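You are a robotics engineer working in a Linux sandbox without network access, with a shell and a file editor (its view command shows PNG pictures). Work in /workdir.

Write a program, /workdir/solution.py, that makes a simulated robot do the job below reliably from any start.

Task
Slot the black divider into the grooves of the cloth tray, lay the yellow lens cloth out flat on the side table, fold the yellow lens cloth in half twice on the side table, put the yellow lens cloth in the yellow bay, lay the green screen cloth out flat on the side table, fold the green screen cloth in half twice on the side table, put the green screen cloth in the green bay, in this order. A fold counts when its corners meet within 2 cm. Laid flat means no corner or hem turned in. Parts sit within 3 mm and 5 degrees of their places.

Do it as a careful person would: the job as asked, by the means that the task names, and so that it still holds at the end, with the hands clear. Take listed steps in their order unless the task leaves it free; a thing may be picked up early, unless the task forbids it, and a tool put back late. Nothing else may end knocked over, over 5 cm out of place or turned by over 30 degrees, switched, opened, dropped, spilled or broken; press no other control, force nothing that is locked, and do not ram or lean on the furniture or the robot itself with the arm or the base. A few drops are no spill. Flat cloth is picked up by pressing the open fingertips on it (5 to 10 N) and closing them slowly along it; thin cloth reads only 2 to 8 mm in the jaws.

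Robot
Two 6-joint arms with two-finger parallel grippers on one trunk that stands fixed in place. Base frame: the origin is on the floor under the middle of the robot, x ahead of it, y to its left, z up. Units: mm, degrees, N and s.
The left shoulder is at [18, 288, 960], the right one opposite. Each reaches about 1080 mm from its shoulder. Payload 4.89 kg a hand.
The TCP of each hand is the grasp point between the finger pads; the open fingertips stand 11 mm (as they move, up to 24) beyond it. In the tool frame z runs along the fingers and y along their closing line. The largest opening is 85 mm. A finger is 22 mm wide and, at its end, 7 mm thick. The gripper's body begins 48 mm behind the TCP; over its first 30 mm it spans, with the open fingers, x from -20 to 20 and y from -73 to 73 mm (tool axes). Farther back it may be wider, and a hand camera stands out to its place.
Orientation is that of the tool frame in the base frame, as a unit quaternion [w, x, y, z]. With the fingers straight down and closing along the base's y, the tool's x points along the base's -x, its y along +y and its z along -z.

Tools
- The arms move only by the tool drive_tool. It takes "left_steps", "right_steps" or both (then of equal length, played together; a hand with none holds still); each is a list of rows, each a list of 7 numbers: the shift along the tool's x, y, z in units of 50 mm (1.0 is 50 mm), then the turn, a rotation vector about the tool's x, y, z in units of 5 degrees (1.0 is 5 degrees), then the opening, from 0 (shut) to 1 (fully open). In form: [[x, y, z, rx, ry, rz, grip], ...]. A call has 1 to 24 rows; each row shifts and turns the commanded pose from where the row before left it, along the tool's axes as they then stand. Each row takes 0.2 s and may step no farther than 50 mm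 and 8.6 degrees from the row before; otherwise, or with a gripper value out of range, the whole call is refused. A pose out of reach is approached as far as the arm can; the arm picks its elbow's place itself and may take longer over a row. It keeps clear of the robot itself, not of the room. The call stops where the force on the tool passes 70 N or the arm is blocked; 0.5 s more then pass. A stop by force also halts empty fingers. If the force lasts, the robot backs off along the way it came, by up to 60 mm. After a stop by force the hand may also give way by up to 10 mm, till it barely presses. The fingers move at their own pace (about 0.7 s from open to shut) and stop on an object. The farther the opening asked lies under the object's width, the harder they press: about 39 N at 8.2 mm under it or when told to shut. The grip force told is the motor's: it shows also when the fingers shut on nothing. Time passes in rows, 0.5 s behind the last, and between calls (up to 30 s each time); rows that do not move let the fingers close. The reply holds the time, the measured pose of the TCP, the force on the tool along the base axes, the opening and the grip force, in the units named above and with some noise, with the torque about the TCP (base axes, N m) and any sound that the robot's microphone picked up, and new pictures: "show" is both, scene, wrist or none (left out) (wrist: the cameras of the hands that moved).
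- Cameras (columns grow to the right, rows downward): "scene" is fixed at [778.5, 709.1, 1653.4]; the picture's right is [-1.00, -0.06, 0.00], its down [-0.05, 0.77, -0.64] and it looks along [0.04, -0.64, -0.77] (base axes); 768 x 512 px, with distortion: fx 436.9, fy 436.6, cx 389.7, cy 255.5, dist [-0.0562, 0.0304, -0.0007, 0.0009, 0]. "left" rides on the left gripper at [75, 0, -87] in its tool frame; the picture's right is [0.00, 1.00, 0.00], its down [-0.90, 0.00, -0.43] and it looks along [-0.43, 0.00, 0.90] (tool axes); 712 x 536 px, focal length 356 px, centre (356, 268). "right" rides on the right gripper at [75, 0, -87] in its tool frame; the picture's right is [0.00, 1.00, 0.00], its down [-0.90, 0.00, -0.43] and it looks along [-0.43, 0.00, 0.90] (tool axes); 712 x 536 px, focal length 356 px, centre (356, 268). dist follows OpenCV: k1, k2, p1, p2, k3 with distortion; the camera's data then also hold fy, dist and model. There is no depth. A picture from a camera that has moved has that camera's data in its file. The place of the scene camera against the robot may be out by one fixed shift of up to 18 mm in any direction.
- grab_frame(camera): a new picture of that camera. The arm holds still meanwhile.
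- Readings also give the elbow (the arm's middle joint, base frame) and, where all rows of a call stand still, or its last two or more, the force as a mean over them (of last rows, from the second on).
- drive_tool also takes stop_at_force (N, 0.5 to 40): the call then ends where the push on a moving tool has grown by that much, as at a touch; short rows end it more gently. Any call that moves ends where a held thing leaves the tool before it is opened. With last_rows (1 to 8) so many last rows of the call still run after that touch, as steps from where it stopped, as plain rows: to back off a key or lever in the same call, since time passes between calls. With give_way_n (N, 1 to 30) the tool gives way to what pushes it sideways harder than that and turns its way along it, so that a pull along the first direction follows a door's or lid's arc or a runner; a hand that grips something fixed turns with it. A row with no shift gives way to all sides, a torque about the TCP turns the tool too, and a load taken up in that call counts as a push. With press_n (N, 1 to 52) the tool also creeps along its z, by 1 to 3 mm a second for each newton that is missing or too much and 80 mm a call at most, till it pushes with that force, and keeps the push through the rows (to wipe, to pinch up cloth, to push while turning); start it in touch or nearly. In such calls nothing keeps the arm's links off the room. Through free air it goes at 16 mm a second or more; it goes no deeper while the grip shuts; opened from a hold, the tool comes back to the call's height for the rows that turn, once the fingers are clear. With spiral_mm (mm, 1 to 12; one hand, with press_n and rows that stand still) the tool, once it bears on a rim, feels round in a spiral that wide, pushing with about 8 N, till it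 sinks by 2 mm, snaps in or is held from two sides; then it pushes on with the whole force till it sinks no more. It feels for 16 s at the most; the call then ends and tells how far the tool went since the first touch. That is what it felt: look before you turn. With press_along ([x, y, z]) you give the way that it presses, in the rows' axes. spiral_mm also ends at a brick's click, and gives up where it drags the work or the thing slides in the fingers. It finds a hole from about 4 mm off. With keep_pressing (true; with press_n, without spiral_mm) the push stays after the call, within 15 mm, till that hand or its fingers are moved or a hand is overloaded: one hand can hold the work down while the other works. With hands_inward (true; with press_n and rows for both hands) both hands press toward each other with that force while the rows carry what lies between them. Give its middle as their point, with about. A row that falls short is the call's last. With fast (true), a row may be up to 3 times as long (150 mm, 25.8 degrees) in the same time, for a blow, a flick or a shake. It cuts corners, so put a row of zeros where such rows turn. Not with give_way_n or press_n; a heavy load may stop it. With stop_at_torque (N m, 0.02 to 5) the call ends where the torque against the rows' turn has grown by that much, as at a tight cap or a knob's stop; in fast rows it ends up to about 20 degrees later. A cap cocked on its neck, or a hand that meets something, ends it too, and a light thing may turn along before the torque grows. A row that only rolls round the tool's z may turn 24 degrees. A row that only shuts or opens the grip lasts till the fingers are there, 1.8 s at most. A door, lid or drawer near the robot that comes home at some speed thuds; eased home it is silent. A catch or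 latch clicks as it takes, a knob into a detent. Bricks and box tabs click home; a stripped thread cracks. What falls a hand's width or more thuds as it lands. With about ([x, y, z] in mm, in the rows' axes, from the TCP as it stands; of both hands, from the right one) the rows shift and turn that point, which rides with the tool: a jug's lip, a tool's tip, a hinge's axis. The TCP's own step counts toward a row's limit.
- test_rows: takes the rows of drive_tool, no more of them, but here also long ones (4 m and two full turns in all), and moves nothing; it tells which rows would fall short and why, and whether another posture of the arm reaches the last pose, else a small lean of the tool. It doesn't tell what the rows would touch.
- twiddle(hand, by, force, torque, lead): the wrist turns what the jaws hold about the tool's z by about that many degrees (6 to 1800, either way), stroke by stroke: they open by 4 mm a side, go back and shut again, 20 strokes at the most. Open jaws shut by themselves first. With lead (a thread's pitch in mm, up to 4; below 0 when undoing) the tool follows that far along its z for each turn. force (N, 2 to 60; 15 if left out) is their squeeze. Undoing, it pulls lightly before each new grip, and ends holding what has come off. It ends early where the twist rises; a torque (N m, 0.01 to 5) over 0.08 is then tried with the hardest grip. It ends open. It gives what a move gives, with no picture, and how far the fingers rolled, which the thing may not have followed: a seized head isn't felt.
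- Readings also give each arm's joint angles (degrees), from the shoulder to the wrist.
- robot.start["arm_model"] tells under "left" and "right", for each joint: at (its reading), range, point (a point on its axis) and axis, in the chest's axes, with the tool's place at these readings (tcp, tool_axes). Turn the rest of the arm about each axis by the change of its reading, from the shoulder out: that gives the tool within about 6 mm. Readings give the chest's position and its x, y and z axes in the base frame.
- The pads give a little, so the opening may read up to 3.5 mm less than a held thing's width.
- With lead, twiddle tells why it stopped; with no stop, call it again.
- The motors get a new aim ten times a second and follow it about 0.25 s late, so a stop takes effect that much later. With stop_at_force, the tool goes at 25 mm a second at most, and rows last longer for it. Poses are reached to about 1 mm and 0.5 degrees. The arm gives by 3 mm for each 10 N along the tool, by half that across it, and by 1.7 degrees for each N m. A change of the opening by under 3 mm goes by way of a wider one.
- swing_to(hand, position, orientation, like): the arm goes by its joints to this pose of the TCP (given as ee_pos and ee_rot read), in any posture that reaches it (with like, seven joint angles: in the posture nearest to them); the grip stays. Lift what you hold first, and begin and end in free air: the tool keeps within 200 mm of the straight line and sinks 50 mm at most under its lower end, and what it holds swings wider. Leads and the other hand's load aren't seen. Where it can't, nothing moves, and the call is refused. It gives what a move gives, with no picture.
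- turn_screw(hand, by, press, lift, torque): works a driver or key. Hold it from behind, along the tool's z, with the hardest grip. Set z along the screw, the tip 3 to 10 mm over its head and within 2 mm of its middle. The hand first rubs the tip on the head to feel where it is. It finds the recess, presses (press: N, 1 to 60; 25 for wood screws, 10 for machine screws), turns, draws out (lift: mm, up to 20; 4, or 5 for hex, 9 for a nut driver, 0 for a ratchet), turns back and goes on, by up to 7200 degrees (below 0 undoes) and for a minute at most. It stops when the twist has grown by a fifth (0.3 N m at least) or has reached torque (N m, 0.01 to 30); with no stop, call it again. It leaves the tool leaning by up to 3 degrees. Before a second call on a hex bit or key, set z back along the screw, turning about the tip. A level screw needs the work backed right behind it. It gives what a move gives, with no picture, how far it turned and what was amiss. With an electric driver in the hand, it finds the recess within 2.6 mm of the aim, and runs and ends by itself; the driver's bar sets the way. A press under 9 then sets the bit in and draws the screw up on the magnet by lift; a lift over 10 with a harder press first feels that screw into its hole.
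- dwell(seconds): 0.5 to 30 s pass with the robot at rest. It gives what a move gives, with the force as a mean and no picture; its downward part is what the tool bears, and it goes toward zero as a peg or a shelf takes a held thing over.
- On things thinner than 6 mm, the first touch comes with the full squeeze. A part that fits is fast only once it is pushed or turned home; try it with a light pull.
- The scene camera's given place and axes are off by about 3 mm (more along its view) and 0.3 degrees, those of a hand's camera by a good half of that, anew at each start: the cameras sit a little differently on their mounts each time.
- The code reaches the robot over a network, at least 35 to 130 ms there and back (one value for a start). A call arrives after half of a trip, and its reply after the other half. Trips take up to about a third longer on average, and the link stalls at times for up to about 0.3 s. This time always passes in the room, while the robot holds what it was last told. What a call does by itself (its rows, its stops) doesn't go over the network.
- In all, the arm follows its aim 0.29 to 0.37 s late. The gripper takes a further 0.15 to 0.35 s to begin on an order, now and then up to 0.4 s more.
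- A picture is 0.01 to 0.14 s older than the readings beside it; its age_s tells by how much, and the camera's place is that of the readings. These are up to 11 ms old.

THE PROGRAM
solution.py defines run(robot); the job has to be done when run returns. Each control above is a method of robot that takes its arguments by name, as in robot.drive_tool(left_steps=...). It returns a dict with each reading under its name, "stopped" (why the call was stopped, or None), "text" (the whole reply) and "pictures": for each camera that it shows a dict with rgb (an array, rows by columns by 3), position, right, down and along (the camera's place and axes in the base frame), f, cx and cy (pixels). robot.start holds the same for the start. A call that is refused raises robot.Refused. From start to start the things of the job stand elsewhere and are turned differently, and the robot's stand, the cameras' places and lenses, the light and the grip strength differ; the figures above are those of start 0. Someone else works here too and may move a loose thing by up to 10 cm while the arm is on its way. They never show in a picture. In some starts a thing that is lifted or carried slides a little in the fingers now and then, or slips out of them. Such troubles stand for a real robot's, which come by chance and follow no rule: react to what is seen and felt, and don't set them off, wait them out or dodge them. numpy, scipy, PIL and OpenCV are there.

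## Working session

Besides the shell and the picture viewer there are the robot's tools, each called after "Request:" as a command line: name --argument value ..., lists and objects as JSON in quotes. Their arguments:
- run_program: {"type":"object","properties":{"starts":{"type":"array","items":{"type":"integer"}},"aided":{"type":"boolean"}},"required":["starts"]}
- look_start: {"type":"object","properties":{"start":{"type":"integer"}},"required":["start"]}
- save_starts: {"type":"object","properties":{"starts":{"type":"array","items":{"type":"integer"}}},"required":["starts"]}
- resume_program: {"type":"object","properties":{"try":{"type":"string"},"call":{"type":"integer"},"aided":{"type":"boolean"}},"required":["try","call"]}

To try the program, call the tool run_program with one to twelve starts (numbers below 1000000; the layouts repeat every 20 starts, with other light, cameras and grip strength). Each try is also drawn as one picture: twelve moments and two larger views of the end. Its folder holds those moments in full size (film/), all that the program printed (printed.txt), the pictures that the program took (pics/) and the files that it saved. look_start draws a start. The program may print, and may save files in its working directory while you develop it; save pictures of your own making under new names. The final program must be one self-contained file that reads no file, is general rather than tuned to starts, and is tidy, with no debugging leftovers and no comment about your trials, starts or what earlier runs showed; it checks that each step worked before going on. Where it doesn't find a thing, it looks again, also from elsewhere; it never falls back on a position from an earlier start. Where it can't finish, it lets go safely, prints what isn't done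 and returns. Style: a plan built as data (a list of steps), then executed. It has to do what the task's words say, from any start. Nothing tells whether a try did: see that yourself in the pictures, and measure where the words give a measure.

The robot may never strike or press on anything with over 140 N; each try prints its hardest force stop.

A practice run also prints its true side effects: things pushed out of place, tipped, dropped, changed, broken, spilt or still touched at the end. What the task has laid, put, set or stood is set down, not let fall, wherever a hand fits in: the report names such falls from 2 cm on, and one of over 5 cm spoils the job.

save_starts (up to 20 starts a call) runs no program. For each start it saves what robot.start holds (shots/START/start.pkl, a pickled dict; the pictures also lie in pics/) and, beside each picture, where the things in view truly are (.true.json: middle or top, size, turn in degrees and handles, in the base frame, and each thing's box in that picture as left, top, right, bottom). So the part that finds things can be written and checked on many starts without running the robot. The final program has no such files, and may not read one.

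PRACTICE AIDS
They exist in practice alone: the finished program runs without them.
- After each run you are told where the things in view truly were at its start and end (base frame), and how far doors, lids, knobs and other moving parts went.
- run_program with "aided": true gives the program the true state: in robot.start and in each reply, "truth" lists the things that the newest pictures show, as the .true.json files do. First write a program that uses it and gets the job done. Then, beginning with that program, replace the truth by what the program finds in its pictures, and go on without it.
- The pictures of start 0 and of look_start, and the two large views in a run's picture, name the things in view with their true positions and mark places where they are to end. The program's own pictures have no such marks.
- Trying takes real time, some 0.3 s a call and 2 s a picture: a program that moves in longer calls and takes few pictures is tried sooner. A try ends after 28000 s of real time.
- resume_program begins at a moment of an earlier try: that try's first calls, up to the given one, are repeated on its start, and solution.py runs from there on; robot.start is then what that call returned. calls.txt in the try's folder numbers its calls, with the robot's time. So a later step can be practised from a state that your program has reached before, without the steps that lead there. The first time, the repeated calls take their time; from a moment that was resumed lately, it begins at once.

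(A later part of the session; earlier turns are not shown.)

```bash
cd /workdir; sed -n 1,520p solution.py
```

```text
"""Slot the divider into the cloth tray, then lay out, fold and stow the yellow and the green cloth.

Lengths are in mm and angles in degrees, in the robot's base frame; heights are above the side table.
"""
import itertools
import re
from collections import Counter, namedtuple
from functools import partial

import cv2
import numpy as np
from scipy.optimize import differential_evolution
from scipy.spatial.transform import Rotation

HANDS = ("left", "right")
SIDE = {"left": 1.0, "right": -1.0}
OTHER = {"left": "right", "right": "left"}
UP = np.array([0.0, 0.0, 1.0])
FULL_GAP = 85.0
TIP = 24.0  # closed fingertips beyond the TCP
HELD = 0.7  # the jaws hold something when they stay this much wider than asked


class Setback(Exception):
    """A step did not work out; it can be tried again."""


class Hopeless(Exception):
    """Trying again would not help."""


# ---------------------------------------------------------------- geometry

def norm(v):
    return np.linalg.norm(v, axis=-1)


def unit(v):
    v = np.asarray(v, float)
    return v / max(norm(v), 1e-9)


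def heading(v):
    return float(np.degrees(np.arctan2(v[1], v[0])))


def toward(angle):
    return np.array([np.cos(np.radians(angle)), np.sin(np.radians(angle))])


def wrap(angle, period=360.0):
    return (angle + period / 2) % period - period / 2


def across(v):
    return np.array([-v[1], v[0]])


def jaw_yaw(line, near):
    """The yaw nearest to near at which the jaws close along the line."""
    return near + wrap(heading(line) - 90 - near, 180)


def tool_axes(yaw, lean=(0.0, 0.0)):
    """Fingers down, turned by yaw; lean is the way the fingertips slant, a level vector in degrees."""
    slant = Rotation.from_rotvec([lean[1], -lean[0], 0.0], degrees=True)
    return (slant * Rotation.from_euler("z", yaw, degrees=True)).as_matrix() @ np.diag([-1.0, 1.0, -1.0])


def fit_line(points):
    middle = points.mean(0)
    way = np.linalg.svd(points - middle, full_matrices=False)[2][0]
    return middle, way * np.sign(way @ (points[-1] - points[0]))


def crossing(first, second):
    (p, u), (q, v) = first, second
    return p + u * np.linalg.lstsq(np.stack([u, -v], 1), q - p, rcond=None)[0][0]


def patch(middle, way, length, width):
    """Points that cover a rectangle."""
    a, b = np.meshgrid(np.arange(-length / 2, length / 2 + 1, 2), np.arange(-width / 2, width / 2 + 1, 2))
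    return middle + a.reshape(-1, 1) * way + b.reshape(-1, 1) * across(way)


def fit_quad(border):
    """Where the four sides of an outline cross: near right, far right, far left, near left."""
    box = cv2.boxPoints(cv2.minAreaRect(border.astype(np.float32))).astype(float)
    if cv2.contourArea(box.astype(np.float32), True) < 0:
        box = box[::-1]
    for reach in (25, 8):
        lines = []
        for a, b in zip(box, np.roll(box, -1, 0)):
            way = unit(b - a)
            share = (border - a) @ way / max(norm(b - a), 1.0)
            near = border[(abs(share - 0.5) < 0.4) & (abs((border - a) @ across(way)) < reach)]
            if len(near) > 20:
                line = cv2.fitLine(near.astype(np.float32), cv2.DIST_HUBER, 0, 0.01, 0.01).ravel()
                a, way = line[2:], line[:2]
            lines.append((a, way))
        box = np.array([crossing(lines[k - 1], lines[k]) for k in range(4)], float)
    return np.roll(box, -np.argmin(box.sum(1)), 0)


class Box(namedtuple("Box", "middle way length width")):
    """A level rectangle; way runs along its length."""

    @classmethod
    def around(cls, points):
        middle, (a, b), angle = cv2.minAreaRect(np.asarray(points, np.float32))
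        return cls(np.array(middle), toward(angle + 90 * (b > a)), max(a, b) + 1, min(a, b) + 1)

    def holds(self, points, margin=0.0):
        offset = points - self.middle
        return (abs(offset @ self.way) < self.length / 2 + margin) & (abs(offset @ across(self.way)) < self.width / 2 + margin)


# ---------------------------------------------------------------- arms

class Arms:
    """Both arms, moved by poses in the base frame. A pose is a TCP position and the tool's axes."""

    def __init__(self, robot):
        self.robot = robot
        self.now = dict(robot.start)
        self.grip = {h: min(self.gap(h), FULL_GAP) for h in HANDS}
        chest, axes = np.array(self.now["chest position"]), np.array(self.now["chest axes"])
        self.base = {h: chest + np.array(self.now["arm_model"][h]["point"][0]) @ axes for h in HANDS}

    def measured(self, hand):
        w, x, y, z = self.now[hand + "_ee_rot"]
        return np.array(self.now[hand + "_ee_pos"], float), Rotation.from_quat([x, y, z, w]).as_matrix()

    def gap(self, hand):
        return self.now[hand + "_finger_gap"]

    def holds(self, hand):
        return self.gap(hand) > self.grip[hand] + HELD

    def tip(self, hand):
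        p, axes = self.measured(hand)
        return p + TIP * axes[:, 2]

    def shifted(self, hand, shift):
        p, axes = self.measured(hand)
        return p + shift, axes

    def yaw(self, hand):
        axes = self.measured(hand)[1]
        slant = Rotation.align_vectors([-UP], [axes[:, 2]])[0].as_matrix()
        return heading(-(slant @ axes)[:, 0])

    def span(self, hand, p, axes):
        """How far upper arm and forearm have to stretch for this pose."""
        wrist = p - 242.0 * axes[:, 2] - self.base[hand]
        bearing = heading(wrist) + SIDE[hand] * np.degrees(np.arcsin(min(134.0 / norm(wrist[:2]), 1.0)))
        out = np.append(toward(bearing), 0.0)
        link = unit(np.cross(axes[:, 2], np.cross(UP, out)))
        wrist = wrist - 100.0 * link * np.sign(link @ out)
        return float(np.hypot(wrist @ out, wrist[2]))

    def pose(self, hand, tip, yaw, level_jaws=False, lean=(0.0, 0.0)):
        """The most upright pose with the closed fingertips at tip, or None if that is out of reach."""
        tip = np.asarray(tip, float)
        way = unit((tip - self.base[hand])[:2])
        if level_jaws:
            way = toward(yaw) * np.sign(toward(yaw) @ way)
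        for slant in range(46):
            axes = tool_axes(yaw, way * slant + lean)
            p = tip - TIP * axes[:, 2]
            if self.span(hand, p, axes) < 800.0:
                return p, axes
        return None

    def drive(self, rows, show="none", **options):
        """Play rows for one or both hands; gives the reply and the number of rows that were played."""
        count = max(len(steps) for steps in rows.values())
        for first in range(0, count, 24):
            reply = self.robot.drive_tool(show=show if first + 24 >= count else "none", **options,
                                          **{h + "_steps": steps[first:first + 24] for h, steps in rows.items()})
            self.now.update(reply)
            if reply["stopped"]:
                row = re.search(r"row (\d+)", reply["stopped"])
                count = min(count, first + (int(row.group(1)) if row else 1))
                break
        self.grip.update({h: steps[-1][6] * FULL_GAP for h, steps in rows.items()})
        return reply, count

    def rows(self, stages, step, turn, gaps):
        """Rows through the stages, easing into the last, and the stage that each row belongs to."""
        hands = [h for h in HANDS if any(h in stage for stage in stages)]
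        at = {h: self.measured(h) for h in hands}
        rows, owner = {h: [] for h in hands}, []
        for index, stage in enumerate(stages):
            goal = {h: stage.get(h, at[h]) for h in hands}
            turns = {h: Rotation.from_matrix(at[h][1].T @ goal[h][1]).as_rotvec(degrees=True) for h in hands}
            length = max(norm(goal[h][0] - at[h][0]) for h in hands)
            count = int(np.ceil(max(length / step, max(map(norm, turns.values())) / turn, 0.01)))
            shares = [1.0] * count + [0.3] * int(index == len(stages) - 1 and length / count > 12)
            owner += [index] * len(shares)
            for h in hands:
                axes, grip = at[h][1], gaps.get(h, self.grip[h]) / FULL_GAP
                for share in np.array(shares) / sum(shares):
                    shift = axes.T @ (goal[h][0] - at[h][0]) * share
                    rows[h].append([float(v) for v in (*shift / 50, *turns[h] * share / 5, grip)])
                    axes = axes @ Rotation.from_rotvec(turns[h] * share, degrees=True).as_matrix()
            at = goal
        return rows, owner

    def move(self, *stages, step=45.0, turn=8.4, rest=0, gaps=None, holding=(), **options):
        """Each stage maps hands to poses; the hands pass through the stages together."""
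        if any(pose is None for stage in stages for pose in stage.values()):
            raise Setback("a place is out of reach")
        for _ in range(4):
            rows, owner = self.rows(stages, step, turn, gaps or {})
            reply, played = self.drive({h: r + [[0.0] * 6 + r[-1][6:]] * rest for h, r in rows.items()}, **options)
            if not all(map(self.holds, holding)):
                raise Setback("the grip was lost")
            if "left the tool" not in (reply["stopped"] or ""):
                break
            stages = stages[owner[min(played, len(owner)) - 1]:]
        if reply["stopped"] and "stop_at_force" not in options and "left the tool" not in reply["stopped"]:
            raise Setback("an arm was stopped: " + reply["stopped"])
        if not reply["stopped"] and any(norm(self.measured(h)[0] - p) > 30 for h, (p, _) in stages[-1].items()):
            raise Setback("an arm fell short")
        return reply

    def touch(self, hand, pose, force=4.0, press=None):
        """Go slowly toward a pose; tells whether something was met, and then leans on it with press."""
        met = bool(self.move({hand: pose}, step=4, stop_at_force=force)["stopped"])
        if met and press:
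            self.fingers({hand: [self.grip[hand]] * 4}, press_n=press)
        return met

    def fingers(self, gaps, **options):
        """One still row for each opening."""
        return self.drive({h: [[0.0] * 6 + [float(g) / FULL_GAP] for g in np.atleast_1d(gap)] for h, gap in gaps.items()}, **options)[0]

    def pictures(self, poses, *by_way_of, **options):
        """Go to the poses and take a picture with each of those hands."""
        shots = self.move(*by_way_of, poses, rest=1, show="wrist", **options)["pictures"]
        return [shots[h] if h in shots else self.robot.grab_frame(camera=h)["pictures"][h] for h in poses]


# ---------------------------------------------------------------- pictures

ORIGIN = np.array([480.0, -660.0])
SHAPE = (680, 1320)
GRID = np.stack(np.meshgrid(np.arange(SHAPE[0]), np.arange(SHAPE[1]), indexing="ij"), -1) + ORIGIN
LINE = 12  # a dark bar up to this wide is a line
COLOURS = {"yellow": (36, 64, 0.54, 0.15), "green": (95, 170, 0.25, 0.08)}  # hue range, least saturation and value


def cell(points):
    index = np.round(np.asarray(points) - ORIGIN).astype(int)
    return np.clip(index[..., 0], 0, SHAPE[0] - 1), np.clip(index[..., 1], 0, SHAPE[1] - 1)


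def sample(picture, points):
    """The colours that a hand camera sees at a 2-d array of points, and where the open fingers leave them in view."""
    offset = points - np.asarray(picture["position"])
    depth = np.maximum(offset @ picture["along"], 1.0)
    x, y = offset @ picture["right"] / depth, offset @ picture["down"] / depth
    column, row = (picture["f"] * x + picture["cx"]).astype(np.float32), (picture["f"] * y + picture["cy"]).astype(np.float32)
    rows, columns = picture["rgb"].shape[:2]
    fingers = (y > 0.66) | (y > 0.11 + 0.7 * np.maximum(abs(x) - 0.47, 0)) & (abs(x) > 0.3 + 0.6 * np.maximum(y - 0.33, 0))
    seen = (column > 2) & (column < columns - 3) & (row > 2) & (row < rows - 3) & ~fingers
    return cv2.remap(picture["rgb"], column, row, cv2.INTER_LINEAR), seen


def grown(mask, radius):
    """A mask widened by a radius, or narrowed by a negative one."""
    if radius < 0:
        return ~grown(~mask, -radius)
    return cv2.distanceTransform((~mask).astype(np.uint8), cv2.DIST_L2, 5) <= radius + 0.01


def regions(mask, least):
    """The connected regions of at least that area, largest first."""
    count, labels, stats, _ = cv2.connectedComponentsWithStats(mask.astype(np.uint8))
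    areas = stats[:, cv2.CC_STAT_AREA]
    return [labels == k for k in sorted(range(1, count), key=lambda k: -areas[k]) if areas[k] >= least]


def outline(region):
    """A region's border, counter-clockwise, a point every millimetre."""
    contours = cv2.findContours(region.astype(np.uint8), cv2.RETR_EXTERNAL, cv2.CHAIN_APPROX_NONE)[0]
    points = max(contours, key=cv2.contourArea)[:, 0, ::-1] + ORIGIN
    if cv2.contourArea(points.astype(np.float32), True) < 0:
        points = points[::-1]
    points = (np.roll(points, 1, 0) + 2 * points + np.roll(points, -1, 0)) / 4
    closed = np.vstack([points, points[:1]])
    length = np.append(0, np.cumsum(norm(np.diff(closed, axis=0))))
    return np.stack([np.interp(np.arange(0, length[-1], 1.0), length, closed[:, k]) for k in (0, 1)], 1)


class TopView:
    """A picture redrawn on the level plane at z, a pixel to the millimetre."""

    def __init__(self, picture, z):
        self.rgb, self.seen = sample(picture, np.dstack([GRID, np.full(SHAPE, z)]))
        smooth = cv2.GaussianBlur(self.rgb, (0, 0), 0.8).astype(np.float32) / 255
        self.hue, self.saturation, self.value = cv2.split(cv2.cvtColor(smooth, cv2.COLOR_RGB2HSV))
        warm = (self.hue > 12) & (self.hue < 56) & (self.saturation > 0.16) & (self.saturation < 0.54)
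        self.light = np.percentile(self.value[warm], 80) if warm.any() else 1.0
        lit = warm & (self.value > 0.9 * self.light)
        tint = np.median(self.saturation[lit]) if lit.any() else 0.3
        glare = (self.value > 0.97) & (self.saturation < 0.5)
        self.wood = self.seen & (glare | lit | warm & (self.saturation > 0.7 * tint) & (self.value > 0.45 * self.light))

    def colour(self, name):
        low, high, saturation, value = COLOURS[name]
        return (self.hue > low) & (self.hue < high) & (self.saturation > saturation) & (self.value > value)

    def cool(self):
        """Green or blue."""
        return (self.hue > 80) & (self.hue < 270) & (self.saturation > 0.25) & (self.value > 0.1 * self.light)

    def grain(self):
        """The strength of fine detail that, unlike an edge, runs every way; a weave has much more of it than a smooth face."""
        shade = np.log(self.rgb.sum(2, dtype=np.float32) + 20)
        detail = np.sqrt(abs(cv2.cornerMinEigenVal(shade - cv2.GaussianBlur(shade, (0, 0), 1.5), 5)))
        return cv2.medianBlur(np.clip(1e4 * detail, 0, 255).astype(np.uint8), 9)

    def lines(self, width, faintest):
        """How much darker than both their sides lines up to that width are; zero elsewhere."""
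        around = cv2.morphologyEx(self.value, cv2.MORPH_CLOSE, np.ones((width, width))) + 1e-3
        darkest = cv2.erode(self.value, np.ones((7, 7)))
        return ((self.value < (around + darkest) / 2) & (darkest < faintest * around) & ~grown(self.cool(), 2)) * (1 - self.value / around)

    def black(self):
        """Narrow faces that are very dark, or dark and, unlike shadows on the wood, grey."""
        red, _, blue = cv2.split(cv2.GaussianBlur(self.rgb.astype(np.float32), (0, 0), 1.0) + 4)
        grey = blue / red > 1.08 * np.median((blue / red)[self.wood] if self.wood.any() else 0.7)
        dark = (self.value < np.where(grey, 0.5, 0.33) * self.light) & ~self.cool()
        wide = grown(grown(dark | ~self.seen, -38), 50)
        return grown(grown(dark & self.seen & ~wide, -1), 1)


def agreed(views, masks):
    """Where all the views that see a place have it in their masks."""
    return np.any([v.seen for v in views], 0) & np.all([mask | ~v.seen for v, mask in zip(views, masks)], 0)


# ---------------------------------------------------------------- table and tray

TRAY = (340.0, 168.0)
BAY = 162.0
FLOOR, RIM = 4.0, 40.0
VANTAGES = ((690, 190, 0), (760, 320, 20), (640, 120, -20), (720, 250, 60))  # ahead, aside and higher


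class Table:
    """The side table: its height, its front edge, the tray on it and what else takes up room there."""

    def __init__(self, arms):
        self.arms = arms
        self.felt = False
        self.camera_error = None

    def at(self, hand, place, height, yaw, **options):
        return self.arms.pose(hand, [*place, self.z + height], yaw, **options)

    def aside(self, hand, y=None):
        return self.at(hand, (self.edge + 10, (self.spot if y is None else y) + SIDE[hand] * 340), 260, 0)

    def height(self, hand):
        return self.arms.tip(hand)[2] - self.z

    def overviews(self):
        """Pairs of pictures of the whole table, each from another place."""
        for ahead, aside, higher in VANTAGES:
            poses = {h: self.arms.pose(h, [ahead, SIDE[h] * aside, self.arms.base[h][2] + 170 + higher], 0) for h in HANDS}
            yield self.arms.pictures(poses, gaps=dict.fromkeys(HANDS, FULL_GAP))

    def survey(self):
        for pictures in self.overviews():
            self.z = self.level_of(pictures)
            if self.chart(pictures):
                self.feel_height()
                self.felt = self.chart(pictures)
                return
        raise Setback("the table with the tray is not in view")

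    @staticmethod
    def level_of(pictures):
        """The height at which two pictures match best."""
        def match(z):
            grid = GRID[::4, ::4]
            (a, seen), (b, also) = (sample(picture, np.dstack([grid, np.full(grid.shape[:2], z)])) for picture in pictures)
            a, b = (cv2.Laplacian(cv2.GaussianBlur(np.log(rgb + 10.0), (0, 0), 1.5), -1)[grown(seen & also, -5)] for rgb in (a, b))
            return (a * b).sum() / np.sqrt((a * a).sum() * (b * b).sum() + 1e-9)
        rough = max(np.arange(600.0, 950.0, 8.0), key=match)
        return max(rough + np.arange(-7.0, 8.0), key=match)

    def chart(self, pictures):
        views = [TopView(picture, self.z) for picture in pictures]
        top = regions(grown(np.any([v.wood & (v.value > 0.8 * v.light) for v in views], 0), -3), 40000)
        self.tray = self.find_tray(views)
        if not (top and self.tray):
            return False
        top = grown(top[0], 3)
        self.edge = float(np.median(GRID[top.argmax(0), 0, 0][top.any(0)])) - 0.5
        self.top = (GRID[..., 0] > self.edge) & Box.around(GRID[top]).holds(GRID)
        self.tray_hand = "right" if self.tray.middle[1] < 0 else "left"
        self.away = -SIDE[self.tray_hand]
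        self.taken = np.zeros(SHAPE, bool)
        self.note(views)
        self.spot = self.find_spot()
        return True

    def feel_height(self):
        hand, place = OTHER[self.tray_hand], (self.edge + 30, self.clear_place(50, 50, self.spot))
        self.arms.move({hand: self.at(hand, place, 35, 0)}, gaps={hand: 0.0})
        if not self.arms.touch(hand, self.at(hand, place, -25, 0), press=3):
            raise Setback("the table was not felt where it was seen")
        self.z = self.arms.tip(hand)[2]
        self.arms.move({hand: self.at(hand, place, 120, 0)}, {hand: self.aside(hand)})

    def note(self, views):
        """Keep track of where the two cloths lie, and where other things do."""
        things = agreed(views, [~v.wood & ~grown(v.colour("yellow") | v.colour("green"), 8) for v in views])
        self.taken &= ~np.any([v.wood for v in views], 0)
        self.taken |= grown(grown(things & self.top & ~self.tray.holds(GRID, 10), -3), 3)
        self.cloths = agreed(views, [v.colour("yellow") | v.colour("green") for v in views])

    def in_the_way(self):
        return self.taken | self.tray.holds(GRID)

    def clear_place(self, depth, length, near):
        """The nearest y at which a stretch along the front edge is free."""
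        strip = (GRID[:, 0, 0] > self.edge + 6) & (GRID[:, 0, 0] < self.edge + depth)
        busy = (self.in_the_way() | self.cloths | ~self.top)[strip].sum(0) > 3
        free = GRID[0, np.convolve(busy, np.ones(length), "same") == 0, 1]
        if not len(free):
            raise Setback("there is no room along the table's edge")
        return float(free[np.argmin(abs(free - near))])

    def find_spot(self):
        """The y of the work spot: as far from the tray as the nearest wide thing beyond it allows."""
        strip = (GRID[:, 0, 0] > self.edge + 20) & (GRID[:, 0, 0] < self.edge + 250)
        wide = grown(grown(self.taken, -40), 40) | ~self.top
        beyond = self.away * (GRID[0, :, 1] - self.tray.middle[1])
        room = beyond[wide[strip].any(0) & (beyond > 450)].min(initial=700)
        return float(self.tray.middle[1] + self.away * (room - 172))

    @staticmethod
    def find_tray(views):
        """The pair of a yellow and a green square that lie side by side; way points to the green one."""
        found = []
        for view in views:
            squares = [[(Box.around(GRID[r]), r.sum()) for r in regions(view.colour(colour), 9000)] for colour in COLOURS]
            for (yellow, filled), (green, also) in itertools.product(*squares):
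                line = green.middle - yellow.middle
                ragged = 2 - filled / (yellow.length * yellow.width) - also / (green.length * green.width)
                found.append((abs(norm(line) - TRAY[0] / 2) / 50 + 3 * ragged, (yellow.middle + green.middle) / 2, unit(line)))
        cost, middle, way = min(found, key=lambda pair: pair[0], default=(9, None, None))
        return Box(middle, way, *TRAY) if cost < 1.2 else None

    def tray_yaw(self):
        """The yaw at which the jaws close along the tray, with the camera on the side away from the work spot."""
        return jaw_yaw(self.tray.way, self.away * 90)

    def close_look(self, hand, place, height, yaw, **options):
        """One hand's picture from above a place, the other hand out of the way."""
        poses = {hand: self.at(hand, place, height, yaw), OTHER[hand]: self.aside(OTHER[hand])}
        if norm(poses[OTHER[hand]][0] - self.arms.measured(OTHER[hand])[0]) < 20:
            del poses[OTHER[hand]]
        picture = self.arms.pictures(poses, gaps={} if options.get("holding") else {hand: FULL_GAP}, **options)[0]
        if hand == self.tray_hand and self.camera_error is not None:
            picture = dict(picture, position=picture["position"] - self.arms.measured(hand)[1] @ self.camera_error)
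        return picture

    def over_tray(self, yaw=None, higher=0, **options):
        yaw = self.tray_yaw() if yaw is None else yaw
        return self.close_look(self.tray_hand, self.tray.middle + 25 * toward(yaw), 165 + higher, yaw, **options)

    def sight_tray(self, yaw=None, **options):
        """Find the tray anew from above, by the rectangle of its two bay floors; gives the picture."""
        for higher in (0, 0, 120, 0):
            picture = self.over_tray(yaw, higher, **options)
            view = TopView(picture, self.z + FLOOR)
            tray = self.find_tray([view])
            if tray is None:
                continue
            floors = [r for colour in COLOURS for r in regions(view.colour(colour), 9000) if tray.holds(GRID[r].mean(0))]
            quad = fit_quad(np.vstack([outline(floor) for floor in floors]))
            sides = np.roll(quad, -1, 0) - quad
            way = unit(sum(side * np.sign(side @ tray.way) for side in sides if abs(unit(side) @ tray.way) > 0.7))
            if norm(sides).min() > TRAY[1] or norm(sides).max() > TRAY[0] + 10:
                continue
            moved, self.tray = norm(quad.mean(0) - self.tray.middle), Box(quad.mean(0), way, *TRAY)
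            if moved < 15 and not higher:
                return picture
        raise Setback("the tray is not where it was")

    def measure_tray(self):
        """Two looks from opposite ways give the tray's true place and the camera's own error."""
        hand, yaw, seen = self.tray_hand, self.tray_yaw(), []
        for turn in (yaw - self.away * 180, yaw):
            self.arms.move({hand: self.at(hand, self.tray.middle, 165, yaw - self.away * 90)}, gaps={hand: FULL_GAP})
            self.sight_tray(turn)
            seen.append(self.tray.middle)
        error = (seen[1] - seen[0]) / 2
        if norm(error) > 6:
            raise Setback("the tray moved while it was measured")
        self.camera_error = self.arms.measured(hand)[1].T @ np.append(error, 0)
        self.tray = self.tray._replace(middle=self.tray.middle - error)

    def bay(self, colour):
        return Box(self.tray.middle + self.tray.way * TRAY[0] / 4 * (1 if colour == "green" else -1), self.tray.way, BAY, BAY)

    def let_go(self, sweeps, wider=20, climb=0):
        """Open a little, move aside by the given shift, and rise; on the way up the jaws open wide, so that nothing clings."""
        arms = self.arms
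        arms.fingers({h: min(arms.gap(h) + wider, FULL_GAP) for h in sweeps})
        arms.move(*({h: arms.shifted(h, [*sweep, rise]) for h, sweep in sweeps.items()} for rise in (climb, climb + 16)), step=18)
        arms.move({h: arms.shifted(h, (54 - climb) * UP) for h in sweeps}, step=18, gaps={h: max(arms.grip[h], 60.0) for h in sweeps})
```

```bash
cd /workdir; sed -n 520,880p solution.py
```

```text
    def free_hands(self):
        """Set down whatever is still held, low over the work spot, and lift both hands off the table."""
        arms = self.arms
        if not self.felt:
            arms.move({h: arms.shifted(h, 100 * UP) for h in HANDS})
            return
        holders = sorted(filter(arms.holds, HANDS), key=self.height, reverse=True)
        carrier = holders[0] if holders and self.height(holders[0]) > 50 else None
        for hand in HANDS:
            if hand != carrier and (hand in holders or self.height(hand) < 100):
                self.let_go({hand: np.zeros(2)})
        if carrier:
            yaw, x, side = arms.yaw(carrier), self.edge + 130, SIDE[carrier]
            arms.move({carrier: self.at(carrier, (max(arms.tip(carrier)[0], self.edge + 70), arms.tip(carrier)[1]), 320, yaw),
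                       OTHER[carrier]: self.aside(OTHER[carrier])}, {carrier: self.at(carrier, (x, self.spot - side * 130), 320, yaw)},
                      {carrier: self.at(carrier, (x, self.spot + side * 70), 70, yaw)}, step=30)
            arms.touch(carrier, self.at(carrier, (x, self.spot + side * 90), 12, yaw))
            self.let_go({carrier: np.zeros(2)})

    def withdraw(self):
        self.free_hands()
        self.arms.move({h: self.aside(h) for h in HANDS})

    def hands_clear(self):
        return all(self.height(h) > 200 and not self.arms.holds(h) for h in HANDS)


# ---------------------------------------------------------------- divider and its stand

PLATE = (160.0, 46.0)
PLATE_TOP = FLOOR + PLATE[1]
STAND_WIDTH, STAND_TOP = 40.0, 14.0


def dark_lines(table, picture, height, width=LINE, shortest=0.8, faintest=0.7):
    """Lines over the table that are as long as the divider's edge, or as the slot in its stand; plainest first."""
    view = TopView(picture, table.z + height)
    dark = view.lines(width, faintest) * view.seen * grown(table.top, 25)
    boxes = [Box.around(GRID[r]) for r in sorted(regions(dark > 0, 250), key=lambda r: -dark[r].sum() * dark[r].mean())]
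    return [box for box in boxes if shortest < box.length / PLATE[0] < 1.15 and box.width < width and table.top[cell(box.middle)]]


def home_in(table, hand, box, near, detect):
    """Look down along a line, from above its middle, till it stays put; gives its outline and the picture."""
    for _ in range(4):
        yaw = jaw_yaw(across(box.way), near)
        if table.at(hand, box.middle, 150, yaw) is None:
            break
        picture = table.close_look(hand, box.middle, 150, yaw)
        before, box = box, next((line for line in detect(picture) if norm(line.middle - box.middle) < 130), None)
        if box is None:
            break
        if norm(box.middle - before.middle) < 6 and abs(box.way @ before.way) > 0.995:
            return box, picture
    return None, None


def fit_plate(pictures, z, box):
    """The middle and the axes (length, width, thickness) of the plate that best covers what is black in the pictures."""
    views = [TopView(picture, z) for picture in pictures]
    blacks = [cv2.GaussianBlur(2.0 * view.black() - view.seen, (0, 0), 1.5) for view in views]
    spots = np.array(list(itertools.product(np.linspace(-0.48, 0.48, 25) * PLATE[0], np.linspace(-0.45, 0.45, 10) * PLATE[1], [0])))

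    def misfit(poses):
        axes = Rotation.from_euler("ZYX", poses.T[:, 3:], degrees=True).as_matrix()
        points, cover = poses.T[:, None, :3] + spots @ axes.transpose(0, 2, 1), 0.0
        for picture, black in zip(pictures, blacks):
            rays = points - picture["position"]
            scale = (z - picture["position"][2]) / rays[..., 2]
            area = abs((rays * axes[:, None, :, 2]).sum(2) / rays[..., 2]) * scale ** 2
            cover = cover + (black[cell(picture["position"][:2] + rays[..., :2] * scale[..., None])] * area).mean(1)
        return np.maximum(z - 3 - points[..., 2].min(1), 0) / 20 - cover

    middle, reach = np.array([*box.middle, z + 36, heading(box.way), 0, 0]), np.array([50, 50, 36, 20, 40, 100])
    best = differential_evolution(misfit, np.stack([middle - reach, middle + reach], 1), popsize=25, maxiter=150, tol=0.002,
                                  seed=0, polish=False, vectorized=True, updating="deferred")
    return (best.x[:3], Rotation.from_euler("ZYX", best.x[3:], degrees=True).as_matrix()) if best.fun < -0.4 else None


class Divider:
    """The black plate. It is held at its top edge, with its lower edge at self.reach beyond the fingertips."""

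    def __init__(self, table):
        self.table, self.arms = table, table.arms
        self.reach = 24.0
        self.home = None

    @property
    def hand(self):
        return self.table.tray_hand

    def at(self, place, height, yaw, **options):
        return self.table.at(self.hand, place, height, yaw, **options)

    def along(self, way):
        return jaw_yaw(across(way), self.table.away * 90)

    def slot(self):
        if self.table.camera_error is None:
            self.table.measure_tray()
        self.take()
        self.insert()

    def sightings(self):
        """Black things of about the divider's size, then dark lines, as seen from one place after another."""
        table = self.table
        for pictures in table.overviews():
            table.note([TopView(picture, table.z) for picture in pictures])
            faces = [r for picture in pictures for r in regions(TopView(picture, table.z + 20).black() & grown(table.top, -5), 500)]
            boxes = [Box.around(GRID[face]) for face in sorted(faces, key=lambda face: -face.sum())]
            boxes = [box for box in boxes if 90 < box.length < 210 and box.width < 65]
            boxes += [line for picture in pictures for line in dark_lines(table, picture, 20, 2 * LINE)]
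            yield from [box for k, box in enumerate(boxes) if all(norm(box.middle - other.middle) > 25 for other in boxes[:k])][:3]

    def take(self):
        table, hand = self.table, self.hand
        for rough in self.sightings():
            edge, _ = home_in(table, hand, rough, table.away * 90, lambda picture: dark_lines(table, picture, PLATE_TOP, shortest=0.92))
            if edge and rough.width < 35 and (self.home is None or norm(edge.middle - self.home.middle) < 10):
                self.take_by_edge(np.append(edge.middle, table.z + PLATE_TOP), np.append(edge.way, 0), -UP, 34.0)
                self.home = self.home or edge
                return
            yaw = self.along(rough.way)
            places = [rough.middle + 30 * toward(yaw) + aside * across(rough.way) for aside in (110, 0, -110)]
            pictures = [table.close_look(hand, place, 170, yaw) for place in places if self.at(place, 170, yaw)]
            found = fit_plate(pictures, table.z, rough) if len(pictures) > 1 else None
            if found:
                self.take_fallen(*found)
                return
        raise Setback("the divider is not in view")

    def grip_axes(self, length, down):
        x = length * -np.sign(length[:2] @ toward(self.along(length[:2])))
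        return np.stack([x, np.cross(down, x), down], 1)

    def take_by_edge(self, top, length, down, opening):
        arms, hand, axes, depth = self.arms, self.hand, self.grip_axes(length, down), 22.0
        arms.move(*({hand: (top - (TIP + clear) * down, axes)} for clear in (55, 8)), gaps={hand: opening})
        arms.touch(hand, (top - (TIP - depth) * down, axes))
        if (arms.tip(hand) - top) @ down > 6:
            arms.fingers({hand: 0.0})
        if not 1.5 < arms.gap(hand) < 4.5:
            raise Setback("the divider is not in the jaws")
        self.reach = PLATE[1] - depth
        arms.move({hand: arms.shifted(hand, 25 * UP)}, {hand: self.at(top[:2], top[2] - self.table.z + 45, arms.yaw(hand))},
                  step=20, holding=[hand])

    def take_fallen(self, middle, axes):
        """A divider on its edge is taken by the upper one, a lying one by way of the table's edge."""
        length, width, face = (axes * np.where(axes[2] > 0, -1, 1)).T
        self.table.taken &= ~Box(middle[:2], unit(length[:2]), *PLATE).holds(GRID, 15)
        if width[2] < face[2]:
            self.take_by_edge(middle - width * PLATE[1] / 2, length, width, 40.0)
        else:
            self.take_by_width(middle, length, face)
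            self.turn_upright()
        self.level()

    def take_by_width(self, middle, length, down):
        arms, hand, axes = self.arms, self.hand, self.grip_axes(length, down)
        arms.move(*({hand: (middle - (TIP + clear) * down, axes)} for clear in (80, 12)), gaps={hand: PLATE[1] + 12})
        pressing = {"press_n": 6} if arms.touch(hand, (middle - (TIP - 12) * down, axes), press=6) else {}
        if (arms.tip(hand) - middle) @ down > 0:
            arms.fingers({hand: PLATE[1] + np.array([8, 4, 0, -4, -10, -10])}, **pressing)
        if abs(arms.gap(hand) - PLATE[1]) > 5 or not arms.holds(hand):
            self.drag_clear(middle)
            raise Setback("the divider could not be gripped where it lay")
        arms.move({hand: self.at(middle[:2], 85, arms.yaw(hand))}, step=15, holding=[hand])

    def drag_clear(self, middle):
        arms, table, hand = self.arms, self.table, self.hand
        table.let_go({hand: np.zeros(2)})
        yaw, line = arms.yaw(hand), (table.tray.middle if table.tray.holds(middle[:2]) else (table.edge + 120, table.spot)) - middle[:2]
        arms.move({hand: self.at(middle[:2], middle[2] - table.z + 15, yaw)}, gaps={hand: 0.0})
        arms.touch(hand, self.at(middle[:2], 0, yaw))
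        arms.move({hand: arms.shifted(hand, [*(unit(line) * min(norm(line) / 2, 100)), 0])}, step=8, press_n=4)

    def room(self):
        """The y of a free stretch of the table's front edge; the other hand makes way."""
        table, other = self.table, OTHER[self.hand]
        y = table.clear_place(50, 190, table.spot + 40 * table.away)
        self.arms.move({other: table.aside(other, y)})
        return y

    def turn_upright(self):
        """Lay the divider down so that it juts out over the table's edge, and take it there by its thickness."""
        arms, table, hand, yaw = self.arms, self.table, self.hand, self.table.away * 90
        y, jut, lean = self.room(), 17.0, 75.0
        place = (table.edge - jut + PLATE[1] / 2, y)
        arms.move(*({hand: self.at(place, height, yaw)} for height in (75, 14)), step=25, holding=[hand])
        arms.touch(hand, self.at(place, -8, yaw))
        arms.fingers({hand: PLATE[1] + 14})
        arms.move({hand: self.at(place, 70, yaw)})
        arms.move(*({hand: self.at((table.edge - back, y), height, yaw, lean=(lean, 0))}
                    for back, height in ((70, 70), (50, 22), (2.5, 10))), gaps={hand: 40.0}, step=25)
        arms.fingers({hand: [28.0, 16.0, 6.0, 0.0]})
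        if not 1.5 < arms.gap(hand) < 4.5:
            arms.move({hand: arms.shifted(hand, (-50, 0, 10))}, {hand: self.at(place, 100, yaw)}, gaps={hand: 40.0})
            raise Setback("the divider is not in the jaws")
        arms.move({hand: self.at((table.edge + 20, y), 60, yaw, lean=(lean, 0))},
                  {hand: self.at((table.edge + 35, y), 75, yaw)}, step=20, holding=[hand])

    def level(self):
        """Stand the held divider on the table: that squares it in the jaws and tells how far it sticks out."""
        arms, table, hand, yaw = self.arms, self.table, self.hand, self.table.away * 90
        place = (table.edge + 35, self.room())
        arms.move(*({hand: self.at(place, height, yaw)} for height in (95, 70)), step=30, holding=[hand])
        arms.touch(hand, self.at(place, 5, yaw), force=10, press=12)
        self.reach = table.height(hand)
        arms.move({hand: self.at(place, 70 + self.reach, yaw)}, step=25, holding=[hand])

    def offset(self):
        """How far the held divider's middle lies from the fingers, toward the camera; its end is seen against a bay's floor."""
        table, yaw = self.table, self.table.tray_yaw()
        picture = table.close_look(self.hand, table.bay("yellow").middle + 75 * toward(yaw), RIM + self.reach + 25, yaw, holding=[self.hand])
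        tip, axes = self.arms.tip(self.hand), self.arms.measured(self.hand)[1]
        top = tip - (PLATE[1] - self.reach) * axes[:, 2]
        lengths, widths = np.arange(45.0, 91.0, 0.25), np.arange(-9.0, 9.1, 0.5)
        rgb = sample(picture, top + lengths[:, None, None] * axes[:, 0] + widths[:, None] * axes[:, 1])[0].astype(float)
        yellow = rgb[..., 0] - rgb[..., 2]
        covered = (yellow < np.median(yellow) / 2).sum(1) > 2
        end, camera = lengths[0] + 0.25 * covered.sum(), (picture["position"] - top) @ axes
        if end < camera[0]:
            end = camera[0] + (end - camera[0]) * (1 - PLATE[1] / camera[2])
        return end - PLATE[0] / 2

    def by_corner(self, offset, out, height, tilt):
        """The pose that has the divider's lower corner on the camera's side so far from the tray's middle, that end tilted down."""
        table, yaw = self.table, self.table.tray_yaw()
        axes = tool_axes(yaw, tilt * toward(yaw))
        corner = np.append(table.tray.middle - out * toward(yaw), table.z + height)
        return corner - axes @ [offset + PLATE[0] / 2, 0.0, self.reach + TIP], axes

    def ease_in(self, pose):
        """Let a groove's funnel steer the hand, and take the groove to be where it led."""
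        arms, tray = self.arms, self.table.tray
        arms.move({self.hand: pose}, step=1.2, turn=0.4, give_way_n=1, holding=[self.hand])
        self.table.tray = tray._replace(middle=tray.middle + tray.way * ((arms.measured(self.hand)[0] - pose[0])[:2] @ tray.way))

    def insert(self):
        """One corner goes into its groove first and up to the wall; that leaves the other corner all the play there is."""
        arms, table, hand, tilt = self.arms, self.table, self.hand, 4.5
        for nudge in (0, -2, 2, 0):
            table.sight_tray(holding=[hand])
            pose = partial(self.by_corner, self.offset())
            clear, flush = BAY / 2 - 4 + nudge, BAY / 2 + 1.5 + nudge
            arms.move(*({hand: pose(clear, RIM + above, tilt)} for above in (30, 8)), step=30, holding=[hand])
            arms.move({hand: pose(clear, RIM + 2, tilt)}, step=3, holding=[hand])
            self.ease_in(pose(clear, RIM - 9, tilt))
            arms.move({hand: pose(flush, RIM - 9, tilt)}, step=2, holding=[hand])
            self.ease_in(pose(flush - 0.5, RIM - 12, 0))
            arms.touch(hand, arms.shifted(hand, (FLOOR + self.reach - 3 - table.height(hand)) * UP), force=5)
            arms.fingers({hand: [0.0] * 6}, press_n=8)
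            if table.height(hand) - self.reach < FLOOR + 4:
                table.let_go({hand: np.zeros(2)})
                return
            arms.move({hand: arms.shifted(hand, 65 * UP)}, step=20, holding=[hand])
            self.level()
        raise Setback("the divider does not go into the grooves")

    def seated(self):
        """Its top edge shows along the tray's middle, and both its ends are felt to be down."""
        arms, table, hand = self.arms, self.table, self.hand
        picture, tray, yaw = table.sight_tray(), table.tray, table.tray_yaw()
        widths = np.arange(-4.0, 4.1, 0.5)
        for end in (-1, 1):
            points = tray.middle + end * np.arange(15.0, 70.0)[:, None, None] * across(tray.way) + widths[:, None] * tray.way
            value = sample(picture, np.dstack([points, np.full(points.shape[:2], table.z + PLATE_TOP)]))[0].max(2).mean(0)
            if abs(widths[np.argmin(value)]) > 3 or value.min() > 0.7 * value.max():
                return False
        for end in (-1, 1):
            place = tray.middle + end * 45 * across(tray.way)
            arms.move(*({hand: self.at(place, PLATE_TOP + clear, yaw)} for clear in (55, 32)), gaps={hand: 0.0})
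            arms.touch(hand, self.at(place, PLATE_TOP - 8, yaw), press=8)
            error = table.height(hand) - PLATE_TOP
            arms.move({hand: arms.shifted(hand, 50 * UP)})
            if abs(error) > 2.5:
                return False
        return True


class Stand:
    """The divider's empty stand. It is slid along the table's edge to make room, and slid back at the end."""

    def __init__(self, table, divider):
        self.table, self.arms, self.divider = table, table.arms, divider
        self.home = self.last = self.parking = None

    @property
    def hand(self):
        return OTHER[self.table.tray_hand]

    def find(self):
        """The stand, by its slot, which has grey on both sides; gives the picture."""
        table = self.table

        def guesses():
            yield from filter(None, [self.last or self.divider.home])
            for pictures in table.overviews():
                table.note([TopView(picture, table.z) for picture in pictures])
                yield from [line for picture in pictures for line in slots(picture)[:2]]

        def slots(picture):
            saturation = TopView(picture, table.z + STAND_TOP).saturation

            def tint(line, aside):
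                return np.median(saturation[cell(patch(line.middle + aside * across(line.way), line.way, 120, 6))])
            return [line for line in dark_lines(table, picture, STAND_TOP, faintest=0.84) if not table.tray.holds(line.middle, 20)
                    and max(tint(line, 11), tint(line, -11)) < 0.6 * max(tint(line, 34), tint(line, -34))]
        for guess in guesses():
            bar, picture = home_in(table, self.hand, guess, -table.away * 90, slots)
            if bar:
                self.last = bar._replace(way=bar.way * np.sign(bar.way[1]) * table.away)
                return picture
        raise Setback("the divider's stand is not in view")

    def slide(self, picture, goal):
        arms, table, hand, stand = self.arms, self.table, self.hand, self.last
        view = TopView(picture, table.z)
        cloth = view.colour("yellow") | view.colour("green")
        grip = min((35, 60, 0, -35), key=lambda s: cloth[cell(patch(stand.middle + s * stand.way, stand.way, 34, 80))].sum() // 20)

        def pose(box, height):
            return table.at(hand, box.middle + grip * box.way, height, jaw_yaw(across(box.way), -table.away * 90), level_jaws=True)
        arms.move(*({hand: pose(stand, height)} for height in (70, STAND_TOP + 4)), gaps={hand: STAND_WIDTH + 15})
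        if arms.touch(hand, pose(stand, 3)) and table.height(hand) > STAND_TOP - 8:
            raise Setback("the fingers did not get round the stand")
        arms.fingers({hand: [STAND_WIDTH + 4, STAND_WIDTH - 10]})
        if abs(arms.gap(hand) - STAND_WIDTH) > 6:
            raise Setback("the stand is not in the jaws")
        height = table.height(hand)
        lane = [self.parking._replace(middle=np.array([self.parking.middle[0], box.middle[1] + 25 * table.away * (box is not self.parking)]))
                for box in (stand, goal)]
        arms.move(*({hand: pose(box, height)} for box in (*lane, goal)), step=24, holding=[hand])
        self.last = goal
        arms.fingers({hand: STAND_WIDTH + 15})
        arms.move({hand: arms.shifted(hand, 70 * UP)})

    def park(self):
        table, picture = self.table, self.find()
        self.home = self.home or self.last
        self.parking = self.parking or Box(np.array([table.edge + 38, table.clear_place(62, 200, table.spot + 385 * table.away)]),
                                           np.array([0.0, table.away]), *self.last[2:])
        self.slide(picture, self.parking)

    def put_back(self):
        if self.parking:
            self.slide(self.find(), self.home)

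    def is_at(self, goal):
        self.find()
        return norm(self.last.middle - goal.middle) < 20 and self.last.way @ goal.way > 0.98

    def is_parked(self):
        return self.parking is not None and self.is_at(self.parking)

    def is_back(self):
        return self.parking is None or self.is_at(self.home)
```

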